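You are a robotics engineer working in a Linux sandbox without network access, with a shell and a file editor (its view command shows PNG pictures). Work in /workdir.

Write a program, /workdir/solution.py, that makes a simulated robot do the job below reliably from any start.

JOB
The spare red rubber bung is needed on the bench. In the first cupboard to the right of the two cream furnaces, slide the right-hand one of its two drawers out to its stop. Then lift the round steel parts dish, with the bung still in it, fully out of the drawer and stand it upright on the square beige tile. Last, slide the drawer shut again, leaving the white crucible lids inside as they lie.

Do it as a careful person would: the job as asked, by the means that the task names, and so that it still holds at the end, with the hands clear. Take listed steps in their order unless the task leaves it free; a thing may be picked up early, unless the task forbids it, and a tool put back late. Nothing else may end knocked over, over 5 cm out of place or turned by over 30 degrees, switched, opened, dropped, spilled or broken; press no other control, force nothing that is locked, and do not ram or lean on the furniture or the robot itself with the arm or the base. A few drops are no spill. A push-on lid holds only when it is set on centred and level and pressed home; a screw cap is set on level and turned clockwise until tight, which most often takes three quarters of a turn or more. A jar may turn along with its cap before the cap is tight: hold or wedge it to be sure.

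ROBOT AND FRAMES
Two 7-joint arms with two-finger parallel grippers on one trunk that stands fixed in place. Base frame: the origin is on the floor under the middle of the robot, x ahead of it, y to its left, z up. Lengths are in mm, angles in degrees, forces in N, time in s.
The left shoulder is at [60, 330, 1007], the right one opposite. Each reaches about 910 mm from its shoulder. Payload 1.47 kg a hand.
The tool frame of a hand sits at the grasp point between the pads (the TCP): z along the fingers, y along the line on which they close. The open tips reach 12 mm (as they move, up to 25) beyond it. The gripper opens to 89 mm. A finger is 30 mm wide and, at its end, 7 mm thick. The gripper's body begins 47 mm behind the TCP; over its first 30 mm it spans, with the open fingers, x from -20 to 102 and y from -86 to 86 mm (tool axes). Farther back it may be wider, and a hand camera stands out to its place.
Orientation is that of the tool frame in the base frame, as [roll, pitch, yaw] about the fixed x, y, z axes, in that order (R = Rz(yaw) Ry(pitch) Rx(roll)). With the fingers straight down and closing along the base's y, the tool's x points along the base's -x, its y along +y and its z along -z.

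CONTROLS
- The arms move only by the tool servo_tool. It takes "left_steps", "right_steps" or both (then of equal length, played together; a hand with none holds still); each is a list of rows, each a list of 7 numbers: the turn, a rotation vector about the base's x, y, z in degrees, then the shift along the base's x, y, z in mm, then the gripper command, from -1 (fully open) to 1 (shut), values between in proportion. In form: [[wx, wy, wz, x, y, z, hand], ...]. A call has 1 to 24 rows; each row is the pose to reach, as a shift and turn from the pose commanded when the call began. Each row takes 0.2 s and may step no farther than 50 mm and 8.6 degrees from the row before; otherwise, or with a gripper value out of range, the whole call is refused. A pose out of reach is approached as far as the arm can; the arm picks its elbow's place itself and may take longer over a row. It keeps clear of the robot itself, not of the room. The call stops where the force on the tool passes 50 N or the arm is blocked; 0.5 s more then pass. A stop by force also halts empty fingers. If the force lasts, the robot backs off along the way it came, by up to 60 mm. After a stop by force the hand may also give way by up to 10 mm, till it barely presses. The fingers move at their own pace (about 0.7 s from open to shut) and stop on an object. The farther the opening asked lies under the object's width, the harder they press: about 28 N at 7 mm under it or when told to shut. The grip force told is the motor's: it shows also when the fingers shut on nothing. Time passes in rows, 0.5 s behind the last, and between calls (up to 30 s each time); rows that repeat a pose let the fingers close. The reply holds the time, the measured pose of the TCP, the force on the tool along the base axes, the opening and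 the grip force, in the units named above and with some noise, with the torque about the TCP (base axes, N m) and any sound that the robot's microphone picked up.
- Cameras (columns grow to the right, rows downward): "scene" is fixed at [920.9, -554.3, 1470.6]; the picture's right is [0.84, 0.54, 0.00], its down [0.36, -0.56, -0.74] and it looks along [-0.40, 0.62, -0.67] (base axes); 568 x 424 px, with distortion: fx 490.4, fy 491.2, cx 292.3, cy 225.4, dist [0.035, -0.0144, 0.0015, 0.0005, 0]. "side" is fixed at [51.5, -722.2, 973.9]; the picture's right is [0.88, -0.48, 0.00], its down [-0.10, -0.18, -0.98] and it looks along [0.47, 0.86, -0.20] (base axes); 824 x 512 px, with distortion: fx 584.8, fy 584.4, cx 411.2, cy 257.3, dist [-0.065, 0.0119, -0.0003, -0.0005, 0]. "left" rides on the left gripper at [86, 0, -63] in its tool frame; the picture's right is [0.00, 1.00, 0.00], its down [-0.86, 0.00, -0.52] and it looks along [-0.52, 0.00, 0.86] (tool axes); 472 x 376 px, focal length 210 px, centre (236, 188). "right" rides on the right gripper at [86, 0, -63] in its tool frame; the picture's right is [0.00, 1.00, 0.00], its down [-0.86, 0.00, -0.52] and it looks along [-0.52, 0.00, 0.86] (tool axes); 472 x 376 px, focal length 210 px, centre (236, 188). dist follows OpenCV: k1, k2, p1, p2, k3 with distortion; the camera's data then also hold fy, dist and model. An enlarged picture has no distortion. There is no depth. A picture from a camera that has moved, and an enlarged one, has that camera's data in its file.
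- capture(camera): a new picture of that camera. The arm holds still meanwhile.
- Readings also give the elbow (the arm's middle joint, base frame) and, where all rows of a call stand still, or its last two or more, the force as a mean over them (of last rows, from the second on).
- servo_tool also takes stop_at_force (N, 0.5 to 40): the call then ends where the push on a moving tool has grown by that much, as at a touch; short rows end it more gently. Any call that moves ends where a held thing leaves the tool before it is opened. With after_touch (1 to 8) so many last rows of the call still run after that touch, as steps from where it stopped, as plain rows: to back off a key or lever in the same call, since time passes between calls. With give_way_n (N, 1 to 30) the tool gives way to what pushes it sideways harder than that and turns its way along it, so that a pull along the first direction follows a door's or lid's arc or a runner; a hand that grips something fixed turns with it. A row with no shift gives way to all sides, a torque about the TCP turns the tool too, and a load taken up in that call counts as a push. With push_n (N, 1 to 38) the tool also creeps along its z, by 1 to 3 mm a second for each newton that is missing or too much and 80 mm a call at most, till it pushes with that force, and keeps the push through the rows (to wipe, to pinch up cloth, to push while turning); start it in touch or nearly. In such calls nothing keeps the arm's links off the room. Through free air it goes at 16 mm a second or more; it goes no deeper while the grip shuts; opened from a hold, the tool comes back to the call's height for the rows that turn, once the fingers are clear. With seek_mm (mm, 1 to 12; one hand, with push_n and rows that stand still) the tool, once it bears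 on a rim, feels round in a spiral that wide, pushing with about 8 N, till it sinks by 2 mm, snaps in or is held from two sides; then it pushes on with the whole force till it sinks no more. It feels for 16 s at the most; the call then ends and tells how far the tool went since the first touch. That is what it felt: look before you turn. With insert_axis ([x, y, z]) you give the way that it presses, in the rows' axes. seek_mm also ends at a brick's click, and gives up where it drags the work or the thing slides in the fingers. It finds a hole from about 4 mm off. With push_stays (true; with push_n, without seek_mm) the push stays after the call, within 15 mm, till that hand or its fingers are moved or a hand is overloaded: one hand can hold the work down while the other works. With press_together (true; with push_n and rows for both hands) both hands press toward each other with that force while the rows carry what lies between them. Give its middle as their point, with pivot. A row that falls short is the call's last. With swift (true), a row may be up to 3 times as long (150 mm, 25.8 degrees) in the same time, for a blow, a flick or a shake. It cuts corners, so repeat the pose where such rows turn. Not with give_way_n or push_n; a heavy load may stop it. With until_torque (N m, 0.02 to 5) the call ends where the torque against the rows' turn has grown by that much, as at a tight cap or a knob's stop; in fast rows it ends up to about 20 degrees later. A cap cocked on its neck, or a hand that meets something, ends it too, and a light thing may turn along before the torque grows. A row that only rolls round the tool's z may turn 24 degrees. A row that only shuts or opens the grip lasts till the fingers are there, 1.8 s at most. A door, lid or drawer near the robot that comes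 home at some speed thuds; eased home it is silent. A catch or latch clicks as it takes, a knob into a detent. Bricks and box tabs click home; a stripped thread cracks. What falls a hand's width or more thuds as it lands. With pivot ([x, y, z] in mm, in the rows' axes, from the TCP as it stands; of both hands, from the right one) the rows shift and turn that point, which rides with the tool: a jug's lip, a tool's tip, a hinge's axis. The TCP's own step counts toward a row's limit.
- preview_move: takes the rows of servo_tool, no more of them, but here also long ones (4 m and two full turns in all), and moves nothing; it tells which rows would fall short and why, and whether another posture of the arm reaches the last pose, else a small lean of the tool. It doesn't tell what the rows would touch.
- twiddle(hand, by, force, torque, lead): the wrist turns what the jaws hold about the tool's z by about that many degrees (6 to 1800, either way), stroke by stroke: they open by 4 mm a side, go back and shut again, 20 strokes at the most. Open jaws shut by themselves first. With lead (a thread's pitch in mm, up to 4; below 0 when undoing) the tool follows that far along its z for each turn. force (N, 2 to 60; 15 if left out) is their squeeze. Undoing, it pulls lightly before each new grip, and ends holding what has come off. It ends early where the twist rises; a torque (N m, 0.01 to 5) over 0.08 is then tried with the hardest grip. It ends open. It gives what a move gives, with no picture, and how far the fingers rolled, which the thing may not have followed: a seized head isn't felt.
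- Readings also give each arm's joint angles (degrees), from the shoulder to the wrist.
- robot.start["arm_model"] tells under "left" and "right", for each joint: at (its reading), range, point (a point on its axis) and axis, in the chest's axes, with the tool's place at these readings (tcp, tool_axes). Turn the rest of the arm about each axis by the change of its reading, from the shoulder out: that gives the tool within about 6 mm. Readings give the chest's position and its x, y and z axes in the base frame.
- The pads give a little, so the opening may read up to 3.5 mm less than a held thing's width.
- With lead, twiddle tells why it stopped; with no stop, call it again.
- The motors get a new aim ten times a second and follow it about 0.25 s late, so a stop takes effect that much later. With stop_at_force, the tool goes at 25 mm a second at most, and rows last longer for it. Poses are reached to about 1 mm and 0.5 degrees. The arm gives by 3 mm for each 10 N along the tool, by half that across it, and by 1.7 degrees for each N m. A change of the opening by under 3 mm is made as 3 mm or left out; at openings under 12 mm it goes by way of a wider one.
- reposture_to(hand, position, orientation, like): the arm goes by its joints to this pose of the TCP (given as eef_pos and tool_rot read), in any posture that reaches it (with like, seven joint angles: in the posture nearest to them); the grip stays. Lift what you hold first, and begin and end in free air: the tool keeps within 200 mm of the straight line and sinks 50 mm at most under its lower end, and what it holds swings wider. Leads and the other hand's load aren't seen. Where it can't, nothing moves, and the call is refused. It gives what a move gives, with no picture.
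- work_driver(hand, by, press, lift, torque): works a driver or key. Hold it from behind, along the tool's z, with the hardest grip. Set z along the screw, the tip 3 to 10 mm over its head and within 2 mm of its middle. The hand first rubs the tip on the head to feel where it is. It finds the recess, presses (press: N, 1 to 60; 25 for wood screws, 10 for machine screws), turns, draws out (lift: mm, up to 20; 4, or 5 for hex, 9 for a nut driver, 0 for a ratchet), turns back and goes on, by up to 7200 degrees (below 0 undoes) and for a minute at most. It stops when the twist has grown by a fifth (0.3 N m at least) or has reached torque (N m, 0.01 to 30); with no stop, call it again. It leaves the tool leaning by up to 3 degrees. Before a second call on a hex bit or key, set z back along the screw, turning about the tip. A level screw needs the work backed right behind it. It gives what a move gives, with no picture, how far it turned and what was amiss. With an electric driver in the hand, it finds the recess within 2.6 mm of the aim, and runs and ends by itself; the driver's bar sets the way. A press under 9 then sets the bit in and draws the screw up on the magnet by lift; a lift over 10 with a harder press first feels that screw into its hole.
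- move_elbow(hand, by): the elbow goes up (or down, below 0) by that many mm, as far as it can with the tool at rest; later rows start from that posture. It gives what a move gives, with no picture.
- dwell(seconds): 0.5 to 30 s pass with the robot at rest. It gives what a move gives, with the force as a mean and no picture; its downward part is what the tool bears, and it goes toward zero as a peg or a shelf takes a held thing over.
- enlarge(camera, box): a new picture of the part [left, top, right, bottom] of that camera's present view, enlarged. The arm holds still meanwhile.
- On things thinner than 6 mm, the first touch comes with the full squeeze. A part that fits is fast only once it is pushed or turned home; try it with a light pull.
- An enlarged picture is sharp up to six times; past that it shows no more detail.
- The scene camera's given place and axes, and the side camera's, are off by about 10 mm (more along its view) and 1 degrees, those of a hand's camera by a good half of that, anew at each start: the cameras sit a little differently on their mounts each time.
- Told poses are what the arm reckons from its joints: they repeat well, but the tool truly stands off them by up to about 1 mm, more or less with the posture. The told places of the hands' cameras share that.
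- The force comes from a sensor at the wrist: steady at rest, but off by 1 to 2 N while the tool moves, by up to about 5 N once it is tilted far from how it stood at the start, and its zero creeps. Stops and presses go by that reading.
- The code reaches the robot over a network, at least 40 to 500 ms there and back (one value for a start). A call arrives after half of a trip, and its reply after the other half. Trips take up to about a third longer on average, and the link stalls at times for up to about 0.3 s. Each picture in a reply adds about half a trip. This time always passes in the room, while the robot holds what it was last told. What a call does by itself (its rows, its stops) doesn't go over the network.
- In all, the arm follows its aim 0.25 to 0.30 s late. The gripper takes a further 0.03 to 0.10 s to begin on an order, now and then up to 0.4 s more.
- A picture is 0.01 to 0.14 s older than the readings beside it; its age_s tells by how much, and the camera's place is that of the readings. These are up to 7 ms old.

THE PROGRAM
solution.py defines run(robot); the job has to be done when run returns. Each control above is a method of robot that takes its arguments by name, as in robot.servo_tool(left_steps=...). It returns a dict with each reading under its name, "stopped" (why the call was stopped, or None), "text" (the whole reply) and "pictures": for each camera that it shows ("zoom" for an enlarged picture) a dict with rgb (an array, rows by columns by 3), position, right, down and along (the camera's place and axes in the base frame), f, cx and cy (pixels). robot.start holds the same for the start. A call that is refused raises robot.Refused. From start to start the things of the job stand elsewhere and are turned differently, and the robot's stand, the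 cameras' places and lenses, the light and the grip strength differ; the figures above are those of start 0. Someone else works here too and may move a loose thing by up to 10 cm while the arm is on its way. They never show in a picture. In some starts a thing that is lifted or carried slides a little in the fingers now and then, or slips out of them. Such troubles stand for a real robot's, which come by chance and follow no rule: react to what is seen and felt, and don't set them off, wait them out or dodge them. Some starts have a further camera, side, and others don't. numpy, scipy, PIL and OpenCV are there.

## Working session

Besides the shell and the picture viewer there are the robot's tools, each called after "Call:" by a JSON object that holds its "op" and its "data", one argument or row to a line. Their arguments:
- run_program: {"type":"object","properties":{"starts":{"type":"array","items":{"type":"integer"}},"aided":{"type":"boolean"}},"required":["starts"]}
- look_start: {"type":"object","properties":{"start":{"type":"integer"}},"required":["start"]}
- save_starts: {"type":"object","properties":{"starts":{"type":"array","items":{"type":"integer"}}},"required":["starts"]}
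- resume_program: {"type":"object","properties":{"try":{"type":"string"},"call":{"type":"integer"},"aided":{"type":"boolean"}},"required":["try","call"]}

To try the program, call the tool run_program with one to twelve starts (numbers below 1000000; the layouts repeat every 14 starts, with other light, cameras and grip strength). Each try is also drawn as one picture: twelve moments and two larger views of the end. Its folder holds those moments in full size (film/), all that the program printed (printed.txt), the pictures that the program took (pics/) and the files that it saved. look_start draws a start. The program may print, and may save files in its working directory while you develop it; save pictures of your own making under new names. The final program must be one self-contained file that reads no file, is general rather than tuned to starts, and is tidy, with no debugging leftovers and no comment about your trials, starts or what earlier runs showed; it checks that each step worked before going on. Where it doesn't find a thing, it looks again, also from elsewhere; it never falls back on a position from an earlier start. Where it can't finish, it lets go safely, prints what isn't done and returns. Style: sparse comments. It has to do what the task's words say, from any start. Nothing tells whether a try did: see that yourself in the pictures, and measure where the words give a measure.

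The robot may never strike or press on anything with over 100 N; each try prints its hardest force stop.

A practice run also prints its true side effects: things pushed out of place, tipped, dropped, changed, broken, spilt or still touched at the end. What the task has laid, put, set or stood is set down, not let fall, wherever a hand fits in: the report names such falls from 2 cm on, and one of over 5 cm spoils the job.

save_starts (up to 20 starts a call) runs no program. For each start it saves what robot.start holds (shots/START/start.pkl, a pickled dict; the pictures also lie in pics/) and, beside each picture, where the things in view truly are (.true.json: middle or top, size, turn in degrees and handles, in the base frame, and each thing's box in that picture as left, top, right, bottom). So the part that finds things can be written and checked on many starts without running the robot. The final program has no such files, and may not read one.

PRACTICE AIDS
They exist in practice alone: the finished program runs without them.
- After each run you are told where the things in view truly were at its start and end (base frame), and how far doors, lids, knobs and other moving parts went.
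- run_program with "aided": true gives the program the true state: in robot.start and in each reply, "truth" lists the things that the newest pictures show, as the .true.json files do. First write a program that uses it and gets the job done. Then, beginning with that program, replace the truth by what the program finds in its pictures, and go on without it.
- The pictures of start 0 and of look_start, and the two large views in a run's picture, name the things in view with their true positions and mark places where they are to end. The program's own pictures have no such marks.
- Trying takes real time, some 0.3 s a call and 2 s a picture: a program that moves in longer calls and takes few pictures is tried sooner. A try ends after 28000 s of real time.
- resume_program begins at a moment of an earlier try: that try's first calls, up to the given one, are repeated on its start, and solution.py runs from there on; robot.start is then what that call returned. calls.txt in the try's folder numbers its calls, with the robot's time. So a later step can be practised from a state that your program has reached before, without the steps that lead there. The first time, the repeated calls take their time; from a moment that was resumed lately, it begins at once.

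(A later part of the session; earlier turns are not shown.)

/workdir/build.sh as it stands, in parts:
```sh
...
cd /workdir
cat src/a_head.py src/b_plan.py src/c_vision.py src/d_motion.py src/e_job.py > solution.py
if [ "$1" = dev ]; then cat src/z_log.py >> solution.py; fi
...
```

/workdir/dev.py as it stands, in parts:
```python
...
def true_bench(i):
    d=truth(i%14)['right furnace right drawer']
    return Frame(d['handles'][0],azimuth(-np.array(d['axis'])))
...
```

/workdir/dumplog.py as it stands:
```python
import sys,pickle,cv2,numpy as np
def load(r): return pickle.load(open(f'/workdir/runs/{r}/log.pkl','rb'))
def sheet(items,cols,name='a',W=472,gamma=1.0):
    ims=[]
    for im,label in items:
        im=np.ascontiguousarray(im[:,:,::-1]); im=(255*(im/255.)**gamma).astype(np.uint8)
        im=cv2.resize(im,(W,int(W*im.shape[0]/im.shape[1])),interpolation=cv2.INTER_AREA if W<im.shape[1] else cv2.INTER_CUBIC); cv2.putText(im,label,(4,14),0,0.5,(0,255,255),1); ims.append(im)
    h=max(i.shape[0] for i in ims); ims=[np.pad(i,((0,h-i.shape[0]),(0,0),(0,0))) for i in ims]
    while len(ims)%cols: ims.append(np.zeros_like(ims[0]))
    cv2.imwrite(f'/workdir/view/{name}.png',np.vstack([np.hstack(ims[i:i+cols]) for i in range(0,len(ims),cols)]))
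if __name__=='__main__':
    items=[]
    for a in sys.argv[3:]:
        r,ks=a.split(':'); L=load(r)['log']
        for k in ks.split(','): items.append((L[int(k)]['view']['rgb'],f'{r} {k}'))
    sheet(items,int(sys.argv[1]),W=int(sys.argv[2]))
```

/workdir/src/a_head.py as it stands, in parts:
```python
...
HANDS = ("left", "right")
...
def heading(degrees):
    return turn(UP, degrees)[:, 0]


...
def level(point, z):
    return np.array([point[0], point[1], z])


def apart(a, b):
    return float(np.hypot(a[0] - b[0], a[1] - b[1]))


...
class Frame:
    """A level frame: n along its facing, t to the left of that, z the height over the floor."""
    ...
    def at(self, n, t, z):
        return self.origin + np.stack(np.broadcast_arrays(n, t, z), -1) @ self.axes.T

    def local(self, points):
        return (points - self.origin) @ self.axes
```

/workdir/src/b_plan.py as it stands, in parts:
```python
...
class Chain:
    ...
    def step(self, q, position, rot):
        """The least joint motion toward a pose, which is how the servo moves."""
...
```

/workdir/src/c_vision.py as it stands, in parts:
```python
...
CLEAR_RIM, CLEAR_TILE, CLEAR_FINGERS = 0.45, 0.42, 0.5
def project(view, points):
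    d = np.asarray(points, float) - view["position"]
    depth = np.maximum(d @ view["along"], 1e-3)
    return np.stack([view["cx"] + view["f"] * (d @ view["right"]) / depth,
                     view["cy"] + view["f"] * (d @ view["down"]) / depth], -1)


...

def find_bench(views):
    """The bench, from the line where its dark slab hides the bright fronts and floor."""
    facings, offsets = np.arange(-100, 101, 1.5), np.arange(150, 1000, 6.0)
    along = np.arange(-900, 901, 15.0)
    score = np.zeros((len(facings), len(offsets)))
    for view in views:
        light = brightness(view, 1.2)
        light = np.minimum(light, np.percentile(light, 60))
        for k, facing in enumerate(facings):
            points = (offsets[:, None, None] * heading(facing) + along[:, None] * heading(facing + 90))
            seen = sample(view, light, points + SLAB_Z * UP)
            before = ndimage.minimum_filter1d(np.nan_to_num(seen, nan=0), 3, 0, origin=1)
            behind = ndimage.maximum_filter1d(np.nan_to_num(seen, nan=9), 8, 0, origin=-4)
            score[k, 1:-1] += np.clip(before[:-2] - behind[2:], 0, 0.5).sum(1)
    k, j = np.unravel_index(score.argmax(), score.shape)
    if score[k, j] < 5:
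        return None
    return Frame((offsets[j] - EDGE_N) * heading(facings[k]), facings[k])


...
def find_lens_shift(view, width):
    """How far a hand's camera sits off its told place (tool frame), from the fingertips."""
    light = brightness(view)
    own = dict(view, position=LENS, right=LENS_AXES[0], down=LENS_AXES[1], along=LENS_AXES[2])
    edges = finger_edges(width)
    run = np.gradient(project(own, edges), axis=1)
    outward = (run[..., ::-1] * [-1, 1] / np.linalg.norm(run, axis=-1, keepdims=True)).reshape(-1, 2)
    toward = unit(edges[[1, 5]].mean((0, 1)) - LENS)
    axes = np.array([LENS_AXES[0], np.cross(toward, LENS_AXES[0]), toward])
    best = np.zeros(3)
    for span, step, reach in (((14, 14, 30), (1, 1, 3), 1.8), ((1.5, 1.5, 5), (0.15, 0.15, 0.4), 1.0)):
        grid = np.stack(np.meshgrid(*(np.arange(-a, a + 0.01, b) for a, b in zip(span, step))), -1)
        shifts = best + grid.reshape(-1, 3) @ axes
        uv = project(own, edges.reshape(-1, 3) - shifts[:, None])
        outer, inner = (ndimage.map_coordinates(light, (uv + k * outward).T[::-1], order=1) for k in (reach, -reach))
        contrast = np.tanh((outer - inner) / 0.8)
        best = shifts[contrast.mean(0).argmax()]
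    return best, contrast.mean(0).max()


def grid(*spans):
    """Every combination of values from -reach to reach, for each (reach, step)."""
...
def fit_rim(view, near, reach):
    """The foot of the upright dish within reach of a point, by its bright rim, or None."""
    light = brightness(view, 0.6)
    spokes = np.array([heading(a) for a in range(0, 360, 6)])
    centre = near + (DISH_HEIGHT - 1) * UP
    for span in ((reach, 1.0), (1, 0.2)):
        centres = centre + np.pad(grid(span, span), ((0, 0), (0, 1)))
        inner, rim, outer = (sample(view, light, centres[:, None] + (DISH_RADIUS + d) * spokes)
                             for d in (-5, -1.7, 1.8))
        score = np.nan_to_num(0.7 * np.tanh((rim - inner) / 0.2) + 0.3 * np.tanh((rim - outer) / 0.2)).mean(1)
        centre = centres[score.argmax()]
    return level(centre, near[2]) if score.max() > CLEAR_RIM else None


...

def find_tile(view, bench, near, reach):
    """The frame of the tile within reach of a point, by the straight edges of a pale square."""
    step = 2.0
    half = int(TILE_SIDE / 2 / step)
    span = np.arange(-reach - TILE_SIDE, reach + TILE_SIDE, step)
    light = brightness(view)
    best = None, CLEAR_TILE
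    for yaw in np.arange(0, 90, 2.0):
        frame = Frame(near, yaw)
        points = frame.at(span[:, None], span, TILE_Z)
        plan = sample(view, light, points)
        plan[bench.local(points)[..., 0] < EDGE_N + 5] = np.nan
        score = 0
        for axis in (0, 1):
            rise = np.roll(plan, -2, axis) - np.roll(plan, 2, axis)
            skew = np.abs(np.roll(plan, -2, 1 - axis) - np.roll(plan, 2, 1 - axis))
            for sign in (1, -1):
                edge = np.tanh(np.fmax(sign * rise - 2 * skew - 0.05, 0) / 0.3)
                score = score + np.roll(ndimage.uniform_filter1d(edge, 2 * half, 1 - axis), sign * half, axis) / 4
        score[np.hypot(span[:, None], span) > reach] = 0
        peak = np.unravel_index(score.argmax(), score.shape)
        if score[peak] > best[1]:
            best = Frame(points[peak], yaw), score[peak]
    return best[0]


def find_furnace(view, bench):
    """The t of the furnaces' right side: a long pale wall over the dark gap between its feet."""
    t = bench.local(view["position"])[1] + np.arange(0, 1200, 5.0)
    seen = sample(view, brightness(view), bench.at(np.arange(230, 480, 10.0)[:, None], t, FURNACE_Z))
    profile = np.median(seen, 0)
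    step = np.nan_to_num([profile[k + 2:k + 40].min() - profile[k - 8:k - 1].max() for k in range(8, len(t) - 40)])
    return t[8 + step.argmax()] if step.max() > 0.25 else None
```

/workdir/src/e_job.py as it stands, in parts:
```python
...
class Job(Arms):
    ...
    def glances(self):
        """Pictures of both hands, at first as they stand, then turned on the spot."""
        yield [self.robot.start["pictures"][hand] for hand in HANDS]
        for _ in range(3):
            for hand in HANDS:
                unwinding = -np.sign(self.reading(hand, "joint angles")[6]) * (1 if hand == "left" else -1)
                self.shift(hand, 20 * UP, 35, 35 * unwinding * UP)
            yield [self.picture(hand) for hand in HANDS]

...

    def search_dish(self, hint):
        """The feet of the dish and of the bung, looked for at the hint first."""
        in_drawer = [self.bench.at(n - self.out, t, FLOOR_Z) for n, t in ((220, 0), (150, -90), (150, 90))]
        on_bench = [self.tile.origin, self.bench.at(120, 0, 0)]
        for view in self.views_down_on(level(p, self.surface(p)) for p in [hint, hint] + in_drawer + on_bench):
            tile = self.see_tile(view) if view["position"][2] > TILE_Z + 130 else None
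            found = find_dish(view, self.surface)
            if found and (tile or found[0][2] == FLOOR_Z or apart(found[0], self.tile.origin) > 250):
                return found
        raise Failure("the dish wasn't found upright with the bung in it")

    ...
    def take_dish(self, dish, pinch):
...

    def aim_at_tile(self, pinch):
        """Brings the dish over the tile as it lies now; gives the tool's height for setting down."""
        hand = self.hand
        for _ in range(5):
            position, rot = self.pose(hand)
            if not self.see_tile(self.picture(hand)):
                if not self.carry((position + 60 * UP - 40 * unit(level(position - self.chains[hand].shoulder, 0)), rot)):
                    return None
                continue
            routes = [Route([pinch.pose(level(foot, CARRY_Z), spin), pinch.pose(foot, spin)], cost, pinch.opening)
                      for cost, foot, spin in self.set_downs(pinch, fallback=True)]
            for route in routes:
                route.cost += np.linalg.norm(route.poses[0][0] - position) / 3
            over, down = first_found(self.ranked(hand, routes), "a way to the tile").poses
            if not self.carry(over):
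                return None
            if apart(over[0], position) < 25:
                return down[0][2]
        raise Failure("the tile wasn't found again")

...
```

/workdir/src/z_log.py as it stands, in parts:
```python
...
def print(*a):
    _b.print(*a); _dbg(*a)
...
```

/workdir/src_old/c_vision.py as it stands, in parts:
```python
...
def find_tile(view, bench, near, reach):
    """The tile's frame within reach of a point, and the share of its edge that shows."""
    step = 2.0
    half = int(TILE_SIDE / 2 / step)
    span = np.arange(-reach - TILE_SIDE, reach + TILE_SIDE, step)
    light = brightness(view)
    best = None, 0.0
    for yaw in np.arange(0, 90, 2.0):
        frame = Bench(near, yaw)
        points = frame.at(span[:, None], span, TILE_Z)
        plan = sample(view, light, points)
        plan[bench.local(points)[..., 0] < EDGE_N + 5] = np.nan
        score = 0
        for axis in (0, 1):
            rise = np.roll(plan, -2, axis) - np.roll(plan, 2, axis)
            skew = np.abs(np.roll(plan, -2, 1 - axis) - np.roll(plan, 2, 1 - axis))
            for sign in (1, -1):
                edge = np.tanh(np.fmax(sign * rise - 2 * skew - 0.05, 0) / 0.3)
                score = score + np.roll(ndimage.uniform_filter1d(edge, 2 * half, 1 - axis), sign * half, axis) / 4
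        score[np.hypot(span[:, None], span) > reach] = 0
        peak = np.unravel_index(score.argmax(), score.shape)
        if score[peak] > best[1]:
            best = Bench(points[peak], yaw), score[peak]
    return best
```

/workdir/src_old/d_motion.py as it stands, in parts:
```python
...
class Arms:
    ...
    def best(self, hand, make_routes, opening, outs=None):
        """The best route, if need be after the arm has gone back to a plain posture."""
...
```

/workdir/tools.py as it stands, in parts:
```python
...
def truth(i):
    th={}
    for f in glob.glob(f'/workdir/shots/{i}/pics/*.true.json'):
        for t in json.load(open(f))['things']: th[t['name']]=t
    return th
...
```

```bash
cd /workdir && python3 - <<'E'
import dev,glob,os,re
from dev import *
src=open('src/c_vision.py').read()
src=src.replace("    best = None, CLEAR_TILE\n","    best = None, 0\n").replace("    return best[0]\n\n\ndef find_furnace","    return best\n\n\ndef find_furnace")
src=src.replace("        score[np.hypot(span[:, None], span) > reach] = 0\n","        score[np.hypot(span[:, None], span) > reach] = 0\n        if EXCL[0] is not None: score[np.linalg.norm(points[...,:2]-EXCL[0][:2],axis=-1)<110]=0\n")
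src=src.replace("return level(centre, near[2]) if score.max() > CLEAR_RIM else None","return level(centre, near[2]), score.max()")
src=src.replace("return t[8 + step.argmax()] if step.max() > 0.25 else None","k=step.argmax(); s2=step.copy(); s2[max(0,k-10):k+10]=-9; return t[8+k],step.max(),s2.max()")
src=src.replace("    if score[k, j] < 5:\n        return None\n","    SC.append(score[k,j])\n")
G=dict(vars(dev)); G['EXCL']=[None]; G['SC']=[]; exec(src,G)
rows=[]
for r in sorted(glob.glob('runs/009_*')+glob.glob('runs/01[01]_*')):
    r=os.path.basename(r); n=int(r.split('start')[1]); D=load(r); L=D['log']; b=true_bench(n)
    tile=np.array([v for k,v in truth(n%14).items() if 'tile' in k][0]['centre'])
    G['find_bench']([D['start']['pictures'][h] for h in HANDS]); o=[r[4:],'bench %.0f'%G['SC'][-1]]
    e=L[0]; bb=Frame(*e['bench']); t,s1,s2=G['find_furnace'](e['v'],bb); o.append('furn %.0f %.2f/%.2f'%(t-bb.local(b.origin)[1],s1,s2))
    for e in L:
        v=e['v']
        if e['who'][2]=='survey' or e['who'][0]=='aim_at_tile' or (e['who'][2]=='search_dish' and v['position'][2]>930):
            near,reach=(b.at(320,100,800),450) if e['who'][2]=='survey' else (tile,140)
            G['EXCL'][0]=None; f,s=G['find_tile'](v,b,near,reach); x=''
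            if e['who'][2]=='survey': G['EXCL'][0]=tile; x='/%.2f'%G['find_tile'](v,b,near,reach)[1]
            o.append('T%.2f%s(%.0f)'%(s,x,apart(f.origin,tile)))
    txt=open(f'runs/{r}/debug.txt').read(); rims=re.findall(r'PIC (\d+) .*\n(?:.*find_tile.*\n)?\s+SEE fit_rim \[(.*?)\]',txt)
    for k,p in rims: o.append('R%.2f'%G['fit_rim'](L[int(k)]['v'],np.array(p.split(),float),5)[1])
    o.append('lens %.2f'%L[-1]['lens'][1]); print(*o,flush=True)
E
```

```text
start100 bench 42 furn 619 0.76/0.10 T0.65/0.25(7) T0.56(3) T0.77(3) R0.86 R0.71 R0.65 lens 0.74
start102 bench 22 furn 617 0.78/0.13 T0.71/0.27(37) T0.64(6) T0.94(12) R0.92 R0.64 R0.62 lens 0.77
start103 bench 50 furn 602 0.72/0.07 T0.84/0.31(7) T0.62(4) T0.76(4) R0.84 R0.50 R0.66 lens 0.75
start104 bench 59 furn 603 0.93/0.08 T0.87/0.32(17) T0.66(2) T0.80(2) R0.90 R0.84 R0.78 lens 0.80
start105 bench 40 furn 631 0.73/0.05 T0.62/0.28(10) T0.53(4) T0.81(4) R0.84 R0.63 R0.61 lens 0.72
start106 bench 41 furn 635 0.59/0.06 T0.62/0.24(9) T0.54(4) T0.81(4) R0.86 R0.73 R0.60 lens 0.71
start107 bench 46 furn 622 0.67/0.10 T0.66/0.21(3) T0.53(3) T0.65(0) R0.87 R0.53 R0.65 lens 0.74
start108 bench 24 furn 615 0.66/0.03 T0.76/0.28(10) T0.62(2) T0.95(3) R0.93 R0.52 R0.88 lens 0.72
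start109 bench 48 furn 632 0.79/0.08 T0.76/0.34(5) T0.45(2) T0.79(0) R0.82 R0.80 R0.55 lens 0.83
start111 bench 55 furn 597 0.70/0.04 T0.82/0.33(12) T0.53(4) T0.81(2) R0.84 R0.71 R0.63 lens 0.77
start98 bench 39 furn 640 0.79/0.08 T0.65/0.38(11) T0.52(3) T0.81(4) R0.95 R0.69 R0.61 lens 0.63
start99 bench 44 furn 644 0.85/0.06 T0.67/0.39(4) T0.45(4) T0.74(4) T0.74(4) T0.56(4) R0.94 R0.72 lens 0.74
start102 bench 22 furn 617 0.79/0.14 T0.70/0.27(42) T0.63(3) T0.58(6) T0.96(4) R0.93 R0.69 R0.75 lens 0.76
start113 bench 43 furn 630 0.88/0.10 T0.71/0.24(2) T0.47(4) T0.96(2) R0.90 R0.72 R0.80 lens 0.82
start115 bench 35 furn 656 0.36/0.05 T0.63/0.33(7) T0.63(4) T0.86(3) R0.81 R0.76 R0.84 lens 0.78
start118 bench 57 furn 615 0.88/0.03 T0.83/0.34(6) T0.63(4) T0.85(0) R0.92 R0.83 R0.71 lens 0.76
start124 bench 40 furn 633 1.00/0.07 T0.91/0.25(1) T0.59(3) T0.87(2) R0.88 R0.52 R0.85 lens 0.82
start127 bench 36 furn 602 0.66/0.09 T0.76/0.30(22) T0.59(3) T0.97(2) R0.91 R0.72 R0.77 lens 0.79
start130 bench 48 furn 617 0.93/0.05 T0.73/0.32(6) T0.44(3) T0.96(2) R0.92 R0.78 R0.78 lens 0.76
start99 bench 44 furn 643 0.89/0.08 T0.67/0.39(4) T0.62(0) T0.97(2) R0.92 R0.77 R0.77 lens 0.74
start200 bench 39 furn 625 0.80/0.04 T0.66/0.24(8) T0.54(3) T0.96(2) R0.88 R0.75 R0.75 lens 0.77
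start201 bench 40 furn 617 0.70/0.07 T0.81/0.32(3) T0.64(4) T0.87(3) R0.80 R0.59 R0.83 lens 0.75
start202 bench 48 furn 615 0.82/0.12 T0.82/0.35(5) T0.63(4) T0.79(2) R0.84 R0.81 R0.80 lens 0.76
start203 bench 35 furn 617 0.81/0.07 T0.60/0.25(14) T0.55(2) T0.96(3) R0.87 R0.76 R0.79 lens 0.76
start204 bench 43 furn 635 0.61/-0.00 T0.61/0.34(6) T0.50(2) T0.96(2) R0.88 R0.77 R0.78 lens 0.79
start205 bench 50 furn 618 0.79/0.10 T0.85/0.29(10) T0.55(2) T0.89(4) R0.87 R0.63 R0.84 lens 0.77
start206 bench 37 furn 633 0.67/-0.00 T0.71/0.25(4) T0.60(6) T0.97(6) R0.91 R0.62 R0.83 lens 0.73
start207 bench 65 furn 600 0.71/0.09 T0.84/0.35(16) T0.66(2) T0.96(3) R0.80 R0.66 R0.72 lens 0.83
start208 bench 49 furn 630 0.69/0.07 T0.82/0.31(3) T0.58(2) T0.88(0) R0.81 R0.50 R0.83 lens 0.78
start209 bench 69 furn 614 0.57/0.00 T0.82/0.35(11) T0.51(4) T0.96(0) R0.85 R0.77 R0.77 lens 0.78
start210 bench 35 furn 616 0.92/0.04 T0.79/0.24(14) T0.60(0) T0.95(4) R0.97 R0.70 R0.77 lens 0.80
start211 bench 33 furn 595 0.78/0.12 T0.73/0.26(35) T0.75(4) T0.46(2) T0.97(6) R0.92 R0.77 R0.78 lens 0.72
```

```bash
cd /workdir && python3 - <<'E'
import dev,glob,os,re
from dev import *
src=open('src/c_vision.py').read()
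src=src.replace("    best = None, CLEAR_TILE\n","    best = None, 0\n").replace("    return best[0]\n\n\ndef find_furnace","    return best\n\n\ndef find_furnace")
src=src.replace("        score[np.hypot(span[:, None], span) > reach] = 0\n","        score[np.hypot(span[:, None], span) > reach] = 0\n        if EXCL[0] is not None: score[np.linalg.norm(points[...,:2]-EXCL[0][:2],axis=-1)<30]=0\n")
src=src.replace("return level(centre, near[2]) if score.max() > CLEAR_RIM else None","return level(centre, near[2]), score.max()")
G=dict(vars(dev)); G['EXCL']=[None]; exec(src,G)
F=[];T=[]
for r in sorted(glob.glob('runs/009_*')+glob.glob('runs/01[01]_*')):
    r=os.path.basename(r); n=int(r.split('start')[1]); L=load(r)['log']; b=true_bench(n)
    tile=np.array([v for k,v in truth(n%14).items() if 'tile' in k][0]['centre'])
    txt=open(f'runs/{r}/debug.txt').read(); k,p=re.findall(r'PIC (\d+) ..take_dish.*\n\s+SEE fit_rim \[(.*?)\]',txt)[0]; p=np.array(p.split(),float)
    F.append(max(G['fit_rim'](L[int(k)]['v'],p+d*heading(a),10)[1] for d in (22,35,60) for a in range(0,360,45)))
    e=[e for e in L if e['who'][0]=='aim_at_tile'][-1]
    G['EXCL'][0]=None; s=G['find_tile'](e['v'],b,tile,160)[1]; G['EXCL'][0]=tile; T.append((s,G['find_tile'](e['v'],b,tile,160)[1]))
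print(' '.join('%.2f'%f for f in sorted(F))); print(' '.join('%.2f/%.2f'%t for t in sorted(T)))
E
python3 dumplog.py 3 400 009_start109:5 010_start130:5 011_start211:6 009_start103:4 011_start208:4 009_start108:4
```

```text
0.19 0.20 0.21 0.21 0.21 0.22 0.22 0.23 0.23 0.23 0.23 0.23 0.24 0.24 0.24 0.24 0.25 0.25 0.25 0.25 0.26 0.26 0.27 0.28 0.29 0.30 0.31 0.31 0.31 0.32 0.34 0.37
0.44/0.28 0.45/0.26 0.45/0.24 0.46/0.24 0.47/0.24 0.50/0.25 0.51/0.26 0.52/0.26 0.53/0.26 0.53/0.30 0.53/0.27 0.54/0.34 0.54/0.28 0.55/0.30 0.55/0.30 0.56/0.24 0.58/0.31 0.58/0.30 0.59/0.30 0.59/0.29 0.60/0.36 0.60/0.31 0.62/0.42 0.62/0.37 0.62/0.35 0.63/0.42 0.63/0.38 0.63/0.37 0.64/0.34 0.64/0.42 0.66/0.33 0.66/0.42
```

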